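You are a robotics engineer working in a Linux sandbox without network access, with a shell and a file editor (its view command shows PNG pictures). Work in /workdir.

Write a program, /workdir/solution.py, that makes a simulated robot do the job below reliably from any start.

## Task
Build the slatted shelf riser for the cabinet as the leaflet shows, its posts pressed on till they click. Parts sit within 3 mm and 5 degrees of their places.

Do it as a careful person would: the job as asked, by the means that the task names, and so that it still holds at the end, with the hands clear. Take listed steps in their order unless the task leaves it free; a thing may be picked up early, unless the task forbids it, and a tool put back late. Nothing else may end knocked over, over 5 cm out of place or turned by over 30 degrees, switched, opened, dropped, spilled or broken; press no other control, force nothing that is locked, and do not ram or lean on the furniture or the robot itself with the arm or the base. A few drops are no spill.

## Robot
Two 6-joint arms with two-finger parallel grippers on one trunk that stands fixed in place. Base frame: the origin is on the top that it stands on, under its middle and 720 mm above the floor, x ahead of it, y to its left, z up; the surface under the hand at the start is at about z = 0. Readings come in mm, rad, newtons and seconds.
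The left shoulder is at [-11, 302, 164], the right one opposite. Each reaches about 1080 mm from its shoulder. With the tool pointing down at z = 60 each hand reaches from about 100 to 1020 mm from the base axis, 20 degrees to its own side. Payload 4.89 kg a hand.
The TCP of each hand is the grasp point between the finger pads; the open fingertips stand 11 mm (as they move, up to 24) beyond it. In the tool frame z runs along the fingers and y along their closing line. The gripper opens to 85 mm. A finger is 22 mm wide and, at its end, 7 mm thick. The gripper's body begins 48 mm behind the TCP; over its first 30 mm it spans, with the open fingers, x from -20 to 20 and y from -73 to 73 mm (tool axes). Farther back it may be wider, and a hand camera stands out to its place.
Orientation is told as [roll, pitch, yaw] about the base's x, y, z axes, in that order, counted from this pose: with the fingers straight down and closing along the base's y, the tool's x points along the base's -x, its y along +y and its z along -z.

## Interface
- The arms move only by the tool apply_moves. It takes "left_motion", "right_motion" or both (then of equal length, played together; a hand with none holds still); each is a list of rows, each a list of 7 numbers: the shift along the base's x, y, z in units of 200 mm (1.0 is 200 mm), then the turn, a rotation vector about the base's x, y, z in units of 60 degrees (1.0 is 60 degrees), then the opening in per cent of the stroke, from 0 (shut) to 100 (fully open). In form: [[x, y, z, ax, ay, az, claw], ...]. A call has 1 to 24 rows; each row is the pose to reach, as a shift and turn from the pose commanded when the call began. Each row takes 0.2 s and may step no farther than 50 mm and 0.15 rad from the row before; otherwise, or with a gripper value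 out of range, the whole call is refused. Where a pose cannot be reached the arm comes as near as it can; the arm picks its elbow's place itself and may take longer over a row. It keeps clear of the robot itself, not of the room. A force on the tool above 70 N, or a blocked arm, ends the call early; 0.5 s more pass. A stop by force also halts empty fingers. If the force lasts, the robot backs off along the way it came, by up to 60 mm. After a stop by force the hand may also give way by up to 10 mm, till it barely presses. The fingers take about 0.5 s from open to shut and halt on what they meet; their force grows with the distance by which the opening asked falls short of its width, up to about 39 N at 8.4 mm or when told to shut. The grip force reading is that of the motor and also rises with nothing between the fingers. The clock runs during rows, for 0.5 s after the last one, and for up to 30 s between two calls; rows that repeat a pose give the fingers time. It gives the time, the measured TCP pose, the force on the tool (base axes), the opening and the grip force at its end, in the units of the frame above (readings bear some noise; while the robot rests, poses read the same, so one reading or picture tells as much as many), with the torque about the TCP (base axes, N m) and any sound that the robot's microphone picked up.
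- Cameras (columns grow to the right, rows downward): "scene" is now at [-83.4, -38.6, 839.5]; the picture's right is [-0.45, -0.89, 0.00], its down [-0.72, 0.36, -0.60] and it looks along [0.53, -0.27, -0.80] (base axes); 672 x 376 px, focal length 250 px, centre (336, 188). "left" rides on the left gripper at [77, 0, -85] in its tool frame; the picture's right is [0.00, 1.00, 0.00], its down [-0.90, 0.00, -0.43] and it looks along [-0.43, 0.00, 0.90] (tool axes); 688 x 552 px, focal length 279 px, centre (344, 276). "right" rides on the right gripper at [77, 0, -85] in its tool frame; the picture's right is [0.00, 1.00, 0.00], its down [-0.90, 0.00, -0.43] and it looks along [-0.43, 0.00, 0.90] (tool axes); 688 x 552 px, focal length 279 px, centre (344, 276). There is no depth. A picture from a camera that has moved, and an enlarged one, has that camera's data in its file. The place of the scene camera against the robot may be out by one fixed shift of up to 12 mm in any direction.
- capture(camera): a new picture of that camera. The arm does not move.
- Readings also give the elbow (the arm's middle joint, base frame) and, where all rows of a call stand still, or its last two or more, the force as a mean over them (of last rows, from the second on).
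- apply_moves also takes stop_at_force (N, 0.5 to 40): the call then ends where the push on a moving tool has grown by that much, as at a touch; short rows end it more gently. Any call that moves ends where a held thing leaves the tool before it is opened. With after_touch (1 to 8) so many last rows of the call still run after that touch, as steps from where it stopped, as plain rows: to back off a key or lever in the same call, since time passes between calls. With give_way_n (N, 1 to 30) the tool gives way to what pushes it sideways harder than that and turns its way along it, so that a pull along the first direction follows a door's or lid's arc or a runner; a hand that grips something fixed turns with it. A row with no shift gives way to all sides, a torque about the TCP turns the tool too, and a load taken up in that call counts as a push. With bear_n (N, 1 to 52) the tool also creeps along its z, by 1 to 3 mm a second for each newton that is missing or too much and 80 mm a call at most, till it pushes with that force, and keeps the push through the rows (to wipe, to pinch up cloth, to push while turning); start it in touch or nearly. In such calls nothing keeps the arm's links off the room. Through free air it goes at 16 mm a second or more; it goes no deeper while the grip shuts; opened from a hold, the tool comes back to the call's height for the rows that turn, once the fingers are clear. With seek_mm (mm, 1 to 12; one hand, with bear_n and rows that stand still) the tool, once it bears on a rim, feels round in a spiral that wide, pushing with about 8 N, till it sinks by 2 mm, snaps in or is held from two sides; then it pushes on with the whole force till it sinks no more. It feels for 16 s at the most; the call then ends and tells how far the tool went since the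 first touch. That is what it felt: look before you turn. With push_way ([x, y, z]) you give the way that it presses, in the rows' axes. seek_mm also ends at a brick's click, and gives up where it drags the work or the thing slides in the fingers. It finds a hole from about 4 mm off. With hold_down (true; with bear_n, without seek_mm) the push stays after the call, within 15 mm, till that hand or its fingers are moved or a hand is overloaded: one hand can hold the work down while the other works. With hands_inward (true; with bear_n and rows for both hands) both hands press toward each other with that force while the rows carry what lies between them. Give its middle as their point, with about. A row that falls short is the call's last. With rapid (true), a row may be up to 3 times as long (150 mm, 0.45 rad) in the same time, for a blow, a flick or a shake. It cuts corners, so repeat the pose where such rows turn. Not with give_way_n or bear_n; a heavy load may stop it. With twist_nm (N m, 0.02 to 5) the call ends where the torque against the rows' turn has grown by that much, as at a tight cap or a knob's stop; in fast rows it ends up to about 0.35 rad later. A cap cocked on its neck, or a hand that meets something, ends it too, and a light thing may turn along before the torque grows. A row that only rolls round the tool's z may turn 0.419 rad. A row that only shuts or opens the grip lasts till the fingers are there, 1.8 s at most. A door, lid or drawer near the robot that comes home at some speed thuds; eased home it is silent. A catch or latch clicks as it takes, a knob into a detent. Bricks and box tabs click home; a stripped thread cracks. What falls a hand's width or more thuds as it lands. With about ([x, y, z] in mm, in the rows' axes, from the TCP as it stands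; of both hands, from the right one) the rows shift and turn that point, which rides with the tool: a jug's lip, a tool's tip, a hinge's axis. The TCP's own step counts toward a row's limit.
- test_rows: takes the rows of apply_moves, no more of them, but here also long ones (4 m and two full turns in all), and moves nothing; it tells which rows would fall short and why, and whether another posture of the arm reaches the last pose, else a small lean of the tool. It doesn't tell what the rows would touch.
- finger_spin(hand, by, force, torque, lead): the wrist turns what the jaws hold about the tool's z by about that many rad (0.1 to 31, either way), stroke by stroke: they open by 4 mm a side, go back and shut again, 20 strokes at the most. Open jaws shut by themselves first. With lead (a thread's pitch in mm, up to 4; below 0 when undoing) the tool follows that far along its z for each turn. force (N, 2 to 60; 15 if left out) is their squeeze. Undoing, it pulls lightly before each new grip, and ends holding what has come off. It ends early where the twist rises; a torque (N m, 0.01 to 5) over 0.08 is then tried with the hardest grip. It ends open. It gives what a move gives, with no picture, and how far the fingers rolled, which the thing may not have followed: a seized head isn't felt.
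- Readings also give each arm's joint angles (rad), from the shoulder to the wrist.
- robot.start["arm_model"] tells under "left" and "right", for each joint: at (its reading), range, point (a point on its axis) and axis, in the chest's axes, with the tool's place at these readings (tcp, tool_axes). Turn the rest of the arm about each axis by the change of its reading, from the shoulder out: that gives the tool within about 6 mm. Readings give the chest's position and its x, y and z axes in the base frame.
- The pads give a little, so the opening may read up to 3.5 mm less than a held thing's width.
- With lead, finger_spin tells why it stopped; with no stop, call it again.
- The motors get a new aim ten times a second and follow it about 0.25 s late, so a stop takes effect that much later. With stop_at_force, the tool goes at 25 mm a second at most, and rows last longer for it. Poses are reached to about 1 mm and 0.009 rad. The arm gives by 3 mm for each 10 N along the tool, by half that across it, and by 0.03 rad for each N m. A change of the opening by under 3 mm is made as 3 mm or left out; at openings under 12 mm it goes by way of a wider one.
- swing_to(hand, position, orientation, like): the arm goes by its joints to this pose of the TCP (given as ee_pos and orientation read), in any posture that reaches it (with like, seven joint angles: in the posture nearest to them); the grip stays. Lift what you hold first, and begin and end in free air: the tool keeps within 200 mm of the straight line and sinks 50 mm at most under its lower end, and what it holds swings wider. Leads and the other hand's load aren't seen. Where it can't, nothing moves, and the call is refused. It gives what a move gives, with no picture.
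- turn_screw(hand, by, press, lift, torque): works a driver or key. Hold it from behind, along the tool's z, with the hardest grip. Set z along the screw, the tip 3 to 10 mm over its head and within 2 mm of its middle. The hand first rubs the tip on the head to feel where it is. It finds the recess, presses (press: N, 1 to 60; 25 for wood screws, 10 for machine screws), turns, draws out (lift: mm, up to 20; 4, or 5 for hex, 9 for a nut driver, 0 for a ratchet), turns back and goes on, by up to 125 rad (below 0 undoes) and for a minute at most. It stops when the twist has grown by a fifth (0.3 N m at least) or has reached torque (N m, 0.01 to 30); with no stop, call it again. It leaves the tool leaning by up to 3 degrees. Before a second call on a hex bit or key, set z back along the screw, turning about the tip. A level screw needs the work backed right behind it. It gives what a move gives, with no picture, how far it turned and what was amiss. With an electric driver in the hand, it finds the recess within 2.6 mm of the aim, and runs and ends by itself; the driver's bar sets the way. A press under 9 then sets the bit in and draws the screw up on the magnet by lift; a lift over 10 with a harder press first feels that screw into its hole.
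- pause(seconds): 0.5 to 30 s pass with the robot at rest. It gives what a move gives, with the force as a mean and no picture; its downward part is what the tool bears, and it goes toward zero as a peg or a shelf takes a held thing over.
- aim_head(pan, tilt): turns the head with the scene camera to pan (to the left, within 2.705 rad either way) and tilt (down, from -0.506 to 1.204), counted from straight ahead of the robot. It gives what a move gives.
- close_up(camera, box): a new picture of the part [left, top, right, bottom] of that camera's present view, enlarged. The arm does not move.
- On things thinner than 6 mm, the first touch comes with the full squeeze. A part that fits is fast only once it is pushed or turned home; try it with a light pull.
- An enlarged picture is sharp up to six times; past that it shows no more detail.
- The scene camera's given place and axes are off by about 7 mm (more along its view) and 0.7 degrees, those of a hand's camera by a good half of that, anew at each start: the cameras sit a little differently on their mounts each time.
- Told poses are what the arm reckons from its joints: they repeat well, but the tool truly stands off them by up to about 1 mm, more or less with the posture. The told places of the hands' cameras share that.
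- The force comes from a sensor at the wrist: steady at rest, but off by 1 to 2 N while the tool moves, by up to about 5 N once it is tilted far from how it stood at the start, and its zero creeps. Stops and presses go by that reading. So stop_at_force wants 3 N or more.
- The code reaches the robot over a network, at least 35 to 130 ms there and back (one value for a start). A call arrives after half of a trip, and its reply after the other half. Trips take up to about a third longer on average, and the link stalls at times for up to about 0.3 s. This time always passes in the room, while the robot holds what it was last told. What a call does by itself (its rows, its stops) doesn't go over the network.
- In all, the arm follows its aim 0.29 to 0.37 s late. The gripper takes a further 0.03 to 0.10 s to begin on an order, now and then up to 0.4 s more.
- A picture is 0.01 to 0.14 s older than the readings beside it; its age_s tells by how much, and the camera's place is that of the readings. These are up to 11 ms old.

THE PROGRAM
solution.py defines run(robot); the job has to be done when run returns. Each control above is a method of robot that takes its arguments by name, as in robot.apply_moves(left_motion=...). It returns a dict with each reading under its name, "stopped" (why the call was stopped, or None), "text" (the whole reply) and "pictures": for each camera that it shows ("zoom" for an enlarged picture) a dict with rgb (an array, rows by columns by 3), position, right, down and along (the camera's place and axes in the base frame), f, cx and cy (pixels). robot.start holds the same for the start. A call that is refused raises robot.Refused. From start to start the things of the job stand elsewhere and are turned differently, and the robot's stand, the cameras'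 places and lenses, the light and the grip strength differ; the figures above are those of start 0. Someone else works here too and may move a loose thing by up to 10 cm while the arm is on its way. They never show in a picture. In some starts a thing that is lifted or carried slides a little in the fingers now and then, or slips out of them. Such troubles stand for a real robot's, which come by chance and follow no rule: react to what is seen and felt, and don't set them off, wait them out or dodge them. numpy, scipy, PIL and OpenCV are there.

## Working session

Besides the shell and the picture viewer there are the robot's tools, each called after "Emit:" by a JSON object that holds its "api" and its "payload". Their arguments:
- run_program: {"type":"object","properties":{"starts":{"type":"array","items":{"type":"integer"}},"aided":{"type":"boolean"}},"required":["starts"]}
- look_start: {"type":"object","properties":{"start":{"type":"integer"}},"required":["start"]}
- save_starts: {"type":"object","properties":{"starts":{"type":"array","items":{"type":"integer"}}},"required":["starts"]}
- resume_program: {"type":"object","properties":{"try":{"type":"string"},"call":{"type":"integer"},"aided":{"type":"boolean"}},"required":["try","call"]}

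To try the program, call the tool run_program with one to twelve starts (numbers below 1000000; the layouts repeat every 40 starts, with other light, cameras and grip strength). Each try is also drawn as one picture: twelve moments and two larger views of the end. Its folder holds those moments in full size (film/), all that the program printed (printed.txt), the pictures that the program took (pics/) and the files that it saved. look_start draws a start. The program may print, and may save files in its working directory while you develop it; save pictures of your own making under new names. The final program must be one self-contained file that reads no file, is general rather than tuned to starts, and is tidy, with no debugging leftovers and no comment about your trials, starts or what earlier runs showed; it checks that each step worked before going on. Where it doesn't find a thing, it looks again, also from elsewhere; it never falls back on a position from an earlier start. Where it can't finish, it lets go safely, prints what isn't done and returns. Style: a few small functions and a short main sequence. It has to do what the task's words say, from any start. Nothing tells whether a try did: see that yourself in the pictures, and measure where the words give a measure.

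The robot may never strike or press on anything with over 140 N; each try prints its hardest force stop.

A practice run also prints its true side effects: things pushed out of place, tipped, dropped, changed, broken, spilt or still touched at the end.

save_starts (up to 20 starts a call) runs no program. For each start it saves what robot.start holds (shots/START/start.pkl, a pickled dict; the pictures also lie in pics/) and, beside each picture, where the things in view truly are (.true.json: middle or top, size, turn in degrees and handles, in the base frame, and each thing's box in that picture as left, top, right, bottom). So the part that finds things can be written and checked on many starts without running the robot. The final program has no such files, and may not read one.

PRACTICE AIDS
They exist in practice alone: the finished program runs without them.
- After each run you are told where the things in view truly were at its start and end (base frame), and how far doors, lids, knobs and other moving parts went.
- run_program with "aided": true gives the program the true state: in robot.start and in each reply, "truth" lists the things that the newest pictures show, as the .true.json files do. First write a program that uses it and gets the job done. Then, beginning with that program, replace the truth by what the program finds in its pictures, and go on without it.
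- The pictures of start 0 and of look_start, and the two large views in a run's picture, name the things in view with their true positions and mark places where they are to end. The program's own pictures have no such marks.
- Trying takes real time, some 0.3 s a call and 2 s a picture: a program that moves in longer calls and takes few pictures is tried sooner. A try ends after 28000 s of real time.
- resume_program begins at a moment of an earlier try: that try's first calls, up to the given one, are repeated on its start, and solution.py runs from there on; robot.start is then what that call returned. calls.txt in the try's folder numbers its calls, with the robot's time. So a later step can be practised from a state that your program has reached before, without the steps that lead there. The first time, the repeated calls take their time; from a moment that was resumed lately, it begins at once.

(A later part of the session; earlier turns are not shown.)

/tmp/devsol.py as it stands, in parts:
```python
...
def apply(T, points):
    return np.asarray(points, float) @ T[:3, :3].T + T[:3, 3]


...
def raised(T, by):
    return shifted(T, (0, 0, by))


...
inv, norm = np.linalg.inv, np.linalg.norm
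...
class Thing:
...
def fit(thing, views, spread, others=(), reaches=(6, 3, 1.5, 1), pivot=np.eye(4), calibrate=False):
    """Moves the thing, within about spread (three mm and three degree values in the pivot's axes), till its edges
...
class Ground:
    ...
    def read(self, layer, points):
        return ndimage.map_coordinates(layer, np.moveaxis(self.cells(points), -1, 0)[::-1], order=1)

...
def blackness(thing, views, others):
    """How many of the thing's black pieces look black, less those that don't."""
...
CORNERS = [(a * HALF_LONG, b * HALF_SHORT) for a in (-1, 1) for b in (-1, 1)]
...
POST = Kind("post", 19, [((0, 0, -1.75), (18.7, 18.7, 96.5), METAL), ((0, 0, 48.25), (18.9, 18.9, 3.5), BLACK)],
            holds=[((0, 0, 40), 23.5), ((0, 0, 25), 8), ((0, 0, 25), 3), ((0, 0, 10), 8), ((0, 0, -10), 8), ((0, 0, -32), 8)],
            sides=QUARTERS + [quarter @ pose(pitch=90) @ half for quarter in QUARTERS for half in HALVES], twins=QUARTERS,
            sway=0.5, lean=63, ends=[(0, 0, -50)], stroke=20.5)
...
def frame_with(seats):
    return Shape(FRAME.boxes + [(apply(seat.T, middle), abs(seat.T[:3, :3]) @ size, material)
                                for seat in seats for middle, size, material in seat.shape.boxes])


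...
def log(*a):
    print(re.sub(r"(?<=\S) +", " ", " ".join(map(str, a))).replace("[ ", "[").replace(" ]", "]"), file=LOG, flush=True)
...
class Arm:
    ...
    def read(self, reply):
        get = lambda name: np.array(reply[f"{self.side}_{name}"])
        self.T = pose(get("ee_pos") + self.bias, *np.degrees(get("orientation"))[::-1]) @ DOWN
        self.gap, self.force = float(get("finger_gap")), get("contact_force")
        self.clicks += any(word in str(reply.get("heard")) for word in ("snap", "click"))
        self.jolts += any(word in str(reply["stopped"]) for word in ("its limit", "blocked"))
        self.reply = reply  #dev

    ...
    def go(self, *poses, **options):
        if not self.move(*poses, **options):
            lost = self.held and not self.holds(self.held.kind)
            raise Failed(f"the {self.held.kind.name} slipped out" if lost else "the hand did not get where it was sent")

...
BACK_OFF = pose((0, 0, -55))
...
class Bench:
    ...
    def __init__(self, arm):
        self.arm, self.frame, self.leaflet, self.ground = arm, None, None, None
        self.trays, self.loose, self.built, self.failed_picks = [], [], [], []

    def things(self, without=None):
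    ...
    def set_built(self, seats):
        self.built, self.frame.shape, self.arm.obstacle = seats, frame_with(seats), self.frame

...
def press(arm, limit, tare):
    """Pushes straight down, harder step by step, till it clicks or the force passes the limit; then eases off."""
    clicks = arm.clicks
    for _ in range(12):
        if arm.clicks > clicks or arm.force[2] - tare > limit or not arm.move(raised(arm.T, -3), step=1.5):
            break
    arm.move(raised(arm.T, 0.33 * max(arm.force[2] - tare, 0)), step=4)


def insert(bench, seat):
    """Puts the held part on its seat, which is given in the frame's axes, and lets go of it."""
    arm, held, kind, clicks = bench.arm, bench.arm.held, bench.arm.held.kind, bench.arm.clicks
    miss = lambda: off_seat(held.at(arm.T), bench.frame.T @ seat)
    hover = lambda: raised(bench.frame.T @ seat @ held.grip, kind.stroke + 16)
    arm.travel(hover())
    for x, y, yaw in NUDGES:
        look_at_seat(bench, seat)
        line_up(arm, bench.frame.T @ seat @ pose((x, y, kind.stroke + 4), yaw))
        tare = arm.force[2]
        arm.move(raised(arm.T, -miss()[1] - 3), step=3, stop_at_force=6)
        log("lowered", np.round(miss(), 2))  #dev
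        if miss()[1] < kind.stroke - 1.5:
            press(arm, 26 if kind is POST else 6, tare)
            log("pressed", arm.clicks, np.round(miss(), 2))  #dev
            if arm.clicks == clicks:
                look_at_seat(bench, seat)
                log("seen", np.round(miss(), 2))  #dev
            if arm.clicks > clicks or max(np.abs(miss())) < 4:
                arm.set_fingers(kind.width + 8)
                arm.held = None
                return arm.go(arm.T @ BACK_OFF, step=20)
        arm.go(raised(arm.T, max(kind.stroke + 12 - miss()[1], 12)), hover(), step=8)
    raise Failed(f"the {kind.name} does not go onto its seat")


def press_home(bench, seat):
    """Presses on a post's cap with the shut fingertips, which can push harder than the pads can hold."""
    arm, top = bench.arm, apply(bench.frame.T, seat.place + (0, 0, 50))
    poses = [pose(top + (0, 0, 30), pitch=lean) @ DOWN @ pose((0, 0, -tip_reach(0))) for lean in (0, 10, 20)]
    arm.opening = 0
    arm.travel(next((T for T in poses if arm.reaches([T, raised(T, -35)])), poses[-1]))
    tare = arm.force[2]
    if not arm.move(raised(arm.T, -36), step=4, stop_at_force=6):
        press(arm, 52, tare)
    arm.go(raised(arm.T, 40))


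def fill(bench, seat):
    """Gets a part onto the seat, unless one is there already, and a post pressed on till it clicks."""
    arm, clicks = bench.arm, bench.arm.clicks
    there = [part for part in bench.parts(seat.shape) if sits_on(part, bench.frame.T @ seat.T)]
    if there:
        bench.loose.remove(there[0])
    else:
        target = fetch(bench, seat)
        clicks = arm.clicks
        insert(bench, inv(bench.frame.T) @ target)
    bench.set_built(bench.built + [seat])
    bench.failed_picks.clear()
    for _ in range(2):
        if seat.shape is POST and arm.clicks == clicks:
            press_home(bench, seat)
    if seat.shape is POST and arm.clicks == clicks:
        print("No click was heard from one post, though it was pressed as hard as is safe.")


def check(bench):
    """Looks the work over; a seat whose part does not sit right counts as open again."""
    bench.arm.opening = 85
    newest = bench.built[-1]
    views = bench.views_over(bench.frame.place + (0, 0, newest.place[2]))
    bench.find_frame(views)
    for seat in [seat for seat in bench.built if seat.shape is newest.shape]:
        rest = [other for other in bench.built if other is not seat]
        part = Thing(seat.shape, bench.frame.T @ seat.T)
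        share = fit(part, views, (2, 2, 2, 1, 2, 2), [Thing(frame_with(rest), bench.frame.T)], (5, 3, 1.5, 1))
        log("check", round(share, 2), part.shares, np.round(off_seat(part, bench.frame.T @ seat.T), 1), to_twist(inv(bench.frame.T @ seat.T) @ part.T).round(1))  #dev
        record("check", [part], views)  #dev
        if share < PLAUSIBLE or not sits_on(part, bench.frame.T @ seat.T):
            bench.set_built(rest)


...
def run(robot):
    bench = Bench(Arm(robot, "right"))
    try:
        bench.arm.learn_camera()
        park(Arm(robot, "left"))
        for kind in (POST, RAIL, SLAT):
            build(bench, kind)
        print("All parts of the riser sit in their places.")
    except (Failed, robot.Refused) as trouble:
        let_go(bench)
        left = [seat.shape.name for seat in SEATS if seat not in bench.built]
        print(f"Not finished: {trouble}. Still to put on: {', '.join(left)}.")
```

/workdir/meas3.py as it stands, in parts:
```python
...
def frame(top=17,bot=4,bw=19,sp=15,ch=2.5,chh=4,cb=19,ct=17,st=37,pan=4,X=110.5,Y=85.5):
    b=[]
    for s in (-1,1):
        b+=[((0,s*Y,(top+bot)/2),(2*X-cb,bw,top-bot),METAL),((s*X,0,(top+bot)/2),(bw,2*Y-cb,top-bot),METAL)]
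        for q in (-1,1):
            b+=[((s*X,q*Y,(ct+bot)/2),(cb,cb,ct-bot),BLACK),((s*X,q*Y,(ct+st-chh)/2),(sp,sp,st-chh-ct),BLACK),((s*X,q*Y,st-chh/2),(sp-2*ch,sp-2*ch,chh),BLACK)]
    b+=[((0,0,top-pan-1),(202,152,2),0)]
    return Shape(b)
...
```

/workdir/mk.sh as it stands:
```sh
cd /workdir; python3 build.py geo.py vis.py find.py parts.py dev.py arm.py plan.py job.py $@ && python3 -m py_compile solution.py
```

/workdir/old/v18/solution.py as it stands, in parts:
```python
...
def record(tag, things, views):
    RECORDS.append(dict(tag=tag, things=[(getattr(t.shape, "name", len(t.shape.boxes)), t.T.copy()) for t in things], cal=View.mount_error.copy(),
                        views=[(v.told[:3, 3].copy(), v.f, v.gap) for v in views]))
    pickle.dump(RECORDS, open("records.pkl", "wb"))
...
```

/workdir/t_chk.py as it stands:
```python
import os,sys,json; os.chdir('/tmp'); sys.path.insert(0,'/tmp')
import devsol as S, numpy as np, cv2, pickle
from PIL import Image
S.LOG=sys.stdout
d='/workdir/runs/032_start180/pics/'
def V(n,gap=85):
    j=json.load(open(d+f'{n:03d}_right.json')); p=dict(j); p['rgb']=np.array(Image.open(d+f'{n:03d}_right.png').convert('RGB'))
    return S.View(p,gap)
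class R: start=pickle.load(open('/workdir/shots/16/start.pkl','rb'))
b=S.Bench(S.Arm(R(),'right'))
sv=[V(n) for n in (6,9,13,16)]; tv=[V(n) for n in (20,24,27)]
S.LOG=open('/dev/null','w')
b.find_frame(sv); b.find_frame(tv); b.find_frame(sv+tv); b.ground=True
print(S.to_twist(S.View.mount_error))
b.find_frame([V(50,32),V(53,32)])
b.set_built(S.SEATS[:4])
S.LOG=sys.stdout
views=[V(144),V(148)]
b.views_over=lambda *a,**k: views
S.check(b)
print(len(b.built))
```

View /tmp/o.png

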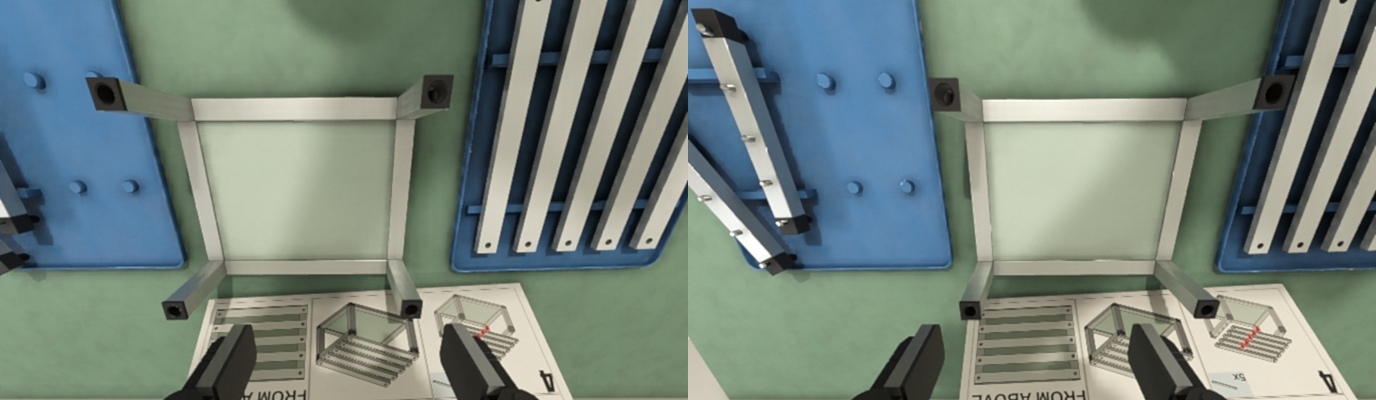

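```bash
cd /workdir && python3 - <<'EOF'
def sub(f,a,b):
    s=open(f).read(); assert s.count(a)==1,(f,a); open(f,'w').write(s.replace(a,b))
sub('job.py','''        self.trays, self.loose, self.built, self.failed_picks = [], [], [], []
''','''        self.trays, self.loose, self.built, self.failed_picks, self.clicked = [], [], [], [], {}
''')
sub('job.py','''    """Puts the held part on its seat, which is given in the frame's axes, and lets go of it."""''',
'''    """Puts the held part on its seat, which is given in the frame's axes, and lets go of it. True if it clicked."""''')
sub('job.py','''                return arm.go(arm.T @ BACK_OFF, step=20)
''','''                arm.go(arm.T @ BACK_OFF, step=20)
                return arm.clicks > clicks
''')
sub('job.py','''    """Presses on a post's cap with the shut fingertips, which can push harder than the pads can hold."""
    arm, top = bench.arm, apply(bench.frame.T, seat.place + (0, 0, 50))
''','''    """Presses on a post's cap with the shut fingertips, which can push harder than the pads can hold. True if it clicked."""
    arm, clicks, top = bench.arm, bench.arm.clicks, apply(bench.frame.T, seat.place + (0, 0, 50))
''')
sub('job.py','''        press(arm, 52, tare)
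    arm.go(raised(arm.T, 40))
''','''        press(arm, 52, tare)
    arm.go(raised(arm.T, 40))
    return arm.clicks > clicks
''')
sub('job.py','''    arm, clicks = bench.arm, bench.arm.clicks
    there = [part''','''    there = [part''')
sub('job.py','''        clicks = arm.clicks
        insert(bench, inv(bench.frame.T) @ target)
    bench.set_built(bench.built + [seat])
    bench.failed_picks.clear()
    for _ in range(2):
        if seat.shape is POST and arm.clicks == clicks:
            press_home(bench, seat)
    if seat.shape is POST and arm.clicks == clicks:
        print("No click was heard from one post, though it was pressed as hard as is safe.")
''','''        bench.clicked[seat] = insert(bench, inv(bench.frame.T) @ target)
    if seat.shape is POST:
        bench.clicked[seat] = bench.clicked.get(seat) or press_home(bench, seat) or press_home(bench, seat)
    bench.set_built(bench.built + [seat])
    bench.failed_picks.clear()
''')
sub('job.py','''        part = Thing(seat.shape, bench.frame.T @ seat.T)
        share = fit(part, views, (2, 2, 2, 1, 2, 2), [Thing(frame_with(rest), bench.frame.T)], (5, 3, 1.5, 1))
''','''        part, others = Thing(seat.shape, bench.frame.T @ seat.T), [Thing(frame_with(rest), bench.frame.T)]
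        share = fit(part, views, (2, 2, 2, 1, 2, 2), others, (5, 3, 1.5, 1)) + 0.2 * blackness(part, views, others)
''')
sub('job.py','''        print("All parts of the riser sit in their places.")
''','''        print(f"All parts sit in their places; {sum(bench.clicked.values())} of the {len(CORNERS)} posts clicked home.")
''')
EOF
sed -n '/^def press_home/,$p' job.py | grep -v "#dev"; sh mk.sh && cp solution.py /tmp/devsol.py && python3 t_chk.py; echo; for r in 029 030 031; do grep -h -A0 "'heard'" runs/${r}_*/log.txt | sed "s/.*'heard': //" ; done | sort | uniq -c; python3 - <<'EOF'
import glob,re
n=0;tot=0
for f in glob.glob('/workdir/runs/0[23]*_start*/log.txt'):
    for sec in open(f).read().split('=====')[1:]:
        if sec.startswith(' post'):
            tot+=1
            if '\nseen' in sec: n+=1; print(f.split('/')[3],end=' ')
print(n,tot)
EOF
```

```text
def press_home(bench, seat):
    """Presses on a post's cap with the shut fingertips, which can push harder than the pads can hold. True if it clicked."""
    arm, clicks, top = bench.arm, bench.arm.clicks, apply(bench.frame.T, seat.place + (0, 0, 50))
    poses = [pose(top + (0, 0, 30), pitch=lean) @ DOWN @ pose((0, 0, -tip_reach(0))) for lean in (0, 10, 20)]
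    arm.opening = 0
    arm.travel(next((T for T in poses if arm.reaches([T, raised(T, -35)])), poses[-1]))
    tare = arm.force[2]
    if not arm.move(raised(arm.T, -36), step=4, stop_at_force=6):
        press(arm, 52, tare)
    arm.go(raised(arm.T, 40))
    return arm.clicks > clicks


def fill(bench, seat):
    """Gets a part onto the seat, unless one is there already, and a post pressed on till it clicks."""
    there = [part for part in bench.parts(seat.shape) if sits_on(part, bench.frame.T @ seat.T)]
    if there:
        bench.loose.remove(there[0])
    else:
        target = fetch(bench, seat)
        bench.clicked[seat] = insert(bench, inv(bench.frame.T) @ target)
    if seat.shape is POST:
        bench.clicked[seat] = bench.clicked.get(seat) or press_home(bench, seat) or press_home(bench, seat)
    bench.set_built(bench.built + [seat])
    bench.failed_picks.clear()


def check(bench):
    """Looks the work over; a seat whose part does not sit right counts as open again."""
    bench.arm.opening = 85
    newest = bench.built[-1]
    views = bench.views_over(bench.frame.place + (0, 0, newest.place[2]))
    bench.find_frame(views)
    for seat in [seat for seat in bench.built if seat.shape is newest.shape]:
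        rest = [other for other in bench.built if other is not seat]
        part, others = Thing(seat.shape, bench.frame.T @ seat.T), [Thing(frame_with(rest), bench.frame.T)]
        share = fit(part, views, (2, 2, 2, 1, 2, 2), others, (5, 3, 1.5, 1)) + 0.2 * blackness(part, views, others)
        if share < PLAUSIBLE or not sits_on(part, bench.frame.T @ seat.T):
            bench.set_built(rest)


def build(bench, kind):
    """One step of the leaflet: fills all seats of this kind, and begins anew from a fresh look where that fails."""
    for attempt in range(8):
        try:
            if attempt or not bench.ground:
                bench.survey()
            if kind is POST:
                make_room(bench)
            for seat in bench.open_seats(kind):
                fill(bench, seat)
            check(bench)
            if not bench.open_seats(kind):
                return
        except Failed as trouble:
            print(f"Looking again: {trouble}.")
            let_go(bench)
        if bench.arm.jolts > 1:
            break
    raise Failed(f"the {kind.name}s could not all be put on")


def run(robot):
    bench = Bench(Arm(robot, "right"))
    try:
        bench.arm.learn_camera()
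        park(Arm(robot, "left"))
        for kind in (POST, RAIL, SLAT):
            build(bench, kind)
        print(f"All parts sit in their places; {sum(bench.clicked.values())} of the {len(CORNERS)} posts clicked home.")
    except (Failed, robot.Refused) as trouble:
        let_go(bench)
        left = [seat.shape.name for seat in SEATS if seat not in bench.built]
        print(f"Not finished: {trouble}. Still to put on: {', '.join(left)}.")
[-1.95 -0.61 -7.47  0.02  0.08  0.19]
frame 0.7 [391.2 -462.65 -0.09 90.21 0. 0.03] 
check 0.98 [(112, 144), (68, 71)] [0.3 -1.1] [-0.1 -0.5 -1.1 0.4 -0.4 -0.6]
check 0.51 [(31, 104), (50, 55)] [1.6 -0.2] [0.3 -0.7 -0.2 -0.7 -0.5 -1.1]
check 1.0 [(115, 144), (74, 76)] [0.5 -0.7] [0. -0. -0.7 0.4 0.5 0.6]
check 0.89 [(77, 112), (50, 60)] [1.2 -0.5] [-0.3 -0.4 -0.5 -0.6 0.6 -0.1]
4

    132 'snap'}
      6 'thud'}
    135 --
023_start70 021_start33 020_start30 020_start31 4 310
```

```bash
cd /workdir && cat > hook2.py <<'EOF'
_press = press
def press(arm, limit, tare):
    _press(arm, 2 if limit == 26 else limit, tare)
_build = build
def build(bench, kind):
    if kind is POST:
        _build(bench, kind)
EOF
sh mk.sh hook2.py
```

```text
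(no output)
```

Emit:
{"api": "run_program", "payload": {"starts": [180,7,27]}}

```text
start 180: the program ran to its end; ended at 244 s after 162 calls; force stops 0; side effects: none; picture: runs/033_start180/film.png
truly, at the start (base frame, mm): riser frame middle [340.0, -450.0, 19.0], turned -90.0 degrees; side rail middle [332.0, -782.0, 29.0], turned -89.0 degrees; side rail middle [386.0, -851.0, 29.0], turned 114.0 degrees; slat middle [330.0, -60.0, 19.0], turned 2.0 degrees; slat middle [331.0, -107.0, 19.0], turned 2.0 degrees; slat middle [333.0, -154.0, 19.0], turned 2.0 degrees; slat middle [334.0, -201.0, 19.0], turned 2.0 degrees; slat middle [335.0, -248.0, 19.0], turned 2.0 degrees; corner post middle [280.0, -658.0, 54.0], turned -89.0 degrees; corner post middle [281.0, -718.0, 54.0], turned -89.0 degrees; corner post middle [380.0, -657.0, 54.0], turned -89.0 degrees; corner post middle [381.0, -717.0, 54.0], turned -89.0 degrees; parts tray middle [333.0, -154.0, 7.0], turned -88.0 degrees; parts tray middle [331.0, -747.0, 11.0], turned -89.0 degrees; yellow t-shirt middle [182.0, 150.0, 22.0], its own corners (two of the hem, then the upper outer ends) [[131.0, 127.0, 3.0], [186.0, 156.0, 2.0], [214.0, 88.0, 1.0], [138.0, 265.0, 1.0]], the middle of its top edge [227.0, 185.0, 2.0], 22% lying open; leaflet middle [614.0, -385.0, 133.0], turned -87.0 degrees
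truly, at the end (base frame, mm): riser frame middle [389.0, -463.0, 19.0], turned -89.0 degrees; side rail middle [332.0, -782.0, 29.0], turned -89.0 degrees; side rail middle [386.0, -851.0, 29.0], turned 114.0 degrees; slat middle [330.0, -60.0, 19.0], turned 2.0 degrees; slat middle [331.0, -107.0, 19.0], turned 2.0 degrees; slat middle [333.0, -154.0, 19.0], turned 2.0 degrees; slat middle [334.0, -201.0, 19.0], turned 2.0 degrees; slat middle [335.0, -248.0, 19.0], turned 2.0 degrees; corner post middle [476.0, -573.0, 67.0], turned -89.0 degrees; corner post middle [473.0, -352.0, 67.0], turned -89.0 degrees; corner post middle [305.0, -575.0, 67.0], turned -90.0 degrees; corner post middle [302.0, -354.0, 67.0], turned -89.0 degrees; leaflet middle [614.0, -385.0, 133.0], turned -87.0 degrees; parts tray middle [331.0, -747.0, 11.0], turned -89.0 degrees; yellow t-shirt middle [182.0, 150.0, 22.0], its own corners (two of the hem, then the upper outer ends) [[131.0, 127.0, 3.0], [186.0, 156.0, 2.0], [214.0, 88.0, 1.0], [138.0, 265.0, 1.0]], the middle of its top edge [227.0, 185.0, 2.0], 22% lying open; parts tray middle [333.0, -154.0, 7.0], turned -88.0 degrees
All parts sit in their places; 4 of the 4 posts clicked home.

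start 7: the program ran to its end; ended at 295 s after 200 calls; force stops 0; side effects: none; picture: runs/033_start7/film.png
truly, at the start (base frame, mm): riser frame middle [236.0, -399.0, 19.0], turned -86.0 degrees; side rail middle [295.0, -710.0, 29.0], turned -95.0 degrees; side rail middle [324.0, -820.0, 22.0], turned -83.0 degrees; slat middle [240.0, -26.0, 19.0], turned 0.0 degrees; slat middle [240.0, -73.0, 19.0], turned 0.0 degrees; slat middle [240.0, -120.0, 19.0], turned 0.0 degrees; slat middle [240.0, -167.0, 19.0], turned 0.0 degrees; slat middle [240.0, -214.0, 19.0], turned 0.0 degrees; corner post middle [190.0, -590.0, 54.0], turned -90.0 degrees; corner post middle [190.0, -650.0, 54.0], turned -90.0 degrees; corner post middle [290.0, -590.0, 54.0], turned -90.0 degrees; corner post middle [290.0, -650.0, 54.0], turned -90.0 degrees; parts tray middle [240.0, -120.0, 7.0], turned -90.0 degrees; leaflet middle [514.0, -376.0, 133.0], turned -91.0 degrees; parts tray middle [240.0, -680.0, 11.0], turned -90.0 degrees
truly, at the end (base frame, mm): riser frame middle [313.0, -388.0, 19.0], turned -92.0 degrees; side rail middle [295.0, -710.0, 29.0], turned -95.0 degrees; side rail middle [324.0, -820.0, 22.0], turned -83.0 degrees; slat middle [240.0, -26.0, 19.0], turned 0.0 degrees; slat middle [240.0, -73.0, 19.0], turned 0.0 degrees; slat middle [240.0, -120.0, 19.0], turned 0.0 degrees; slat middle [240.0, -167.0, 19.0], turned 0.0 degrees; slat middle [240.0, -214.0, 19.0], turned 0.0 degrees; corner post middle [396.0, -501.0, 67.0], turned -92.0 degrees; corner post middle [402.0, -280.0, 67.0], turned -92.0 degrees; corner post middle [225.0, -496.0, 67.0], turned -92.0 degrees; corner post middle [231.0, -275.0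, 67.0], turned -92.0 degrees; leaflet middle [514.0, -376.0, 133.0], turned -91.0 degrees; parts tray middle [240.0, -680.0, 11.0], turned -90.0 degrees; parts tray middle [240.0, -120.0, 7.0], turned -90.0 degrees
All parts sit in their places; 4 of the 4 posts clicked home.

start 27: the program ran to its end; ended at 309 s after 199 calls; force stops 0; side effects: none; picture: runs/033_start27/film.png
truly, at the start (base frame, mm): riser frame middle [293.0, -449.0, 19.0], turned 96.0 degrees; side rail middle [196.0, -890.0, 22.0], turned -77.0 degrees; side rail middle [336.0, -709.0, 26.0], turned 2.0 degrees; slat middle [211.0, -64.0, 19.0], turned 6.0 degrees; slat middle [217.0, -111.0, 19.0], turned 6.0 degrees; slat middle [222.0, -158.0, 19.0], turned 6.0 degrees; slat middle [227.0, -204.0, 19.0], turned 6.0 degrees; slat middle [232.0, -251.0, 19.0], turned 6.0 degrees; corner post middle [191.0, -637.0, 54.0], turned -89.0 degrees; corner post middle [192.0, -697.0, 54.0], turned -89.0 degrees; corner post middle [291.0, -635.0, 54.0], turned -89.0 degrees; corner post middle [292.0, -695.0, 54.0], turned -89.0 degrees; parts tray middle [242.0, -726.0, 11.0], turned -89.0 degrees; parts tray middle [222.0, -158.0, 7.0], turned -84.0 degrees
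truly, at the end (base frame, mm): riser frame middle [337.0, -411.0, 19.0], turned 90.0 degrees; side rail middle [196.0, -890.0, 22.0], turned -77.0 degrees; side rail middle [336.0, -709.0, 26.0], turned 2.0 degrees; slat middle [211.0, -64.0, 19.0], turned 6.0 degrees; slat middle [217.0, -111.0, 19.0], turned 6.0 degrees; slat middle [222.0, -158.0, 19.0], turned 6.0 degrees; slat middle [227.0, -204.0, 19.0], turned 6.0 degrees; slat middle [232.0, -251.0, 19.0], turned 6.0 degrees; corner post middle [423.0, -521.0, 67.0], turned -90.0 degrees; corner post middle [423.0, -300.0, 67.0], turned -90.0 degrees; corner post middle [252.0, -521.0, 67.0], turned -90.0 degrees; corner post middle [252.0, -300.0, 67.0], turned -90.0 degrees; leaflet middle [535.0, -478.0, 133.0], turned -90.0 degrees; parts tray middle [242.0, -726.0, 11.0], turned -89.0 degrees; parts tray middle [222.0, -158.0, 7.0], turned -84.0 degrees
All parts sit in their places; 4 of the 4 posts clicked home.
```

```bash
cd /workdir && for s in 180 7 27; do echo -n "$s: "; grep "'snap'" runs/033_start$s/log.txt | sed -E "s/.* F (\[[^]]*\]) gap ([0-9.]+).*/\1g\2/" | tr '\n' ' '; echo; done; python3 build.py --final geo.py vis.py find.py parts.py arm.py plan.py job.py && python3 -m py_compile solution.py && mkdir -p old/v34 && cp geo.py vis.py find.py parts.py arm.py plan.py job.py solution.py old/v34/ && grep -c "log(\|record(\|imwrite\|open(" solution.py
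```

```text
180: [-3.7 1.2 26.9]g0.0 [-1.1 -0.4 12.7]g0.0 [-1.1 0.4 13.2]g0.0 [-4. 0.7 14.2]g0.0 
7: [-5.4 3.5 21.7]g0.0 [-3.4 -0.7 14.7]g0.0 [-0.5 0. 12.4]g0.0 [-8.7 -1. 31.1]g0.0 
27: [-1.9 2.3 21.5]g0.0 [-3.1 -1.2 14.3]g0.0 [-2.5 3.2 21.5]g0.0 [-3.9 1.5 20.1]g0.0 
1
```

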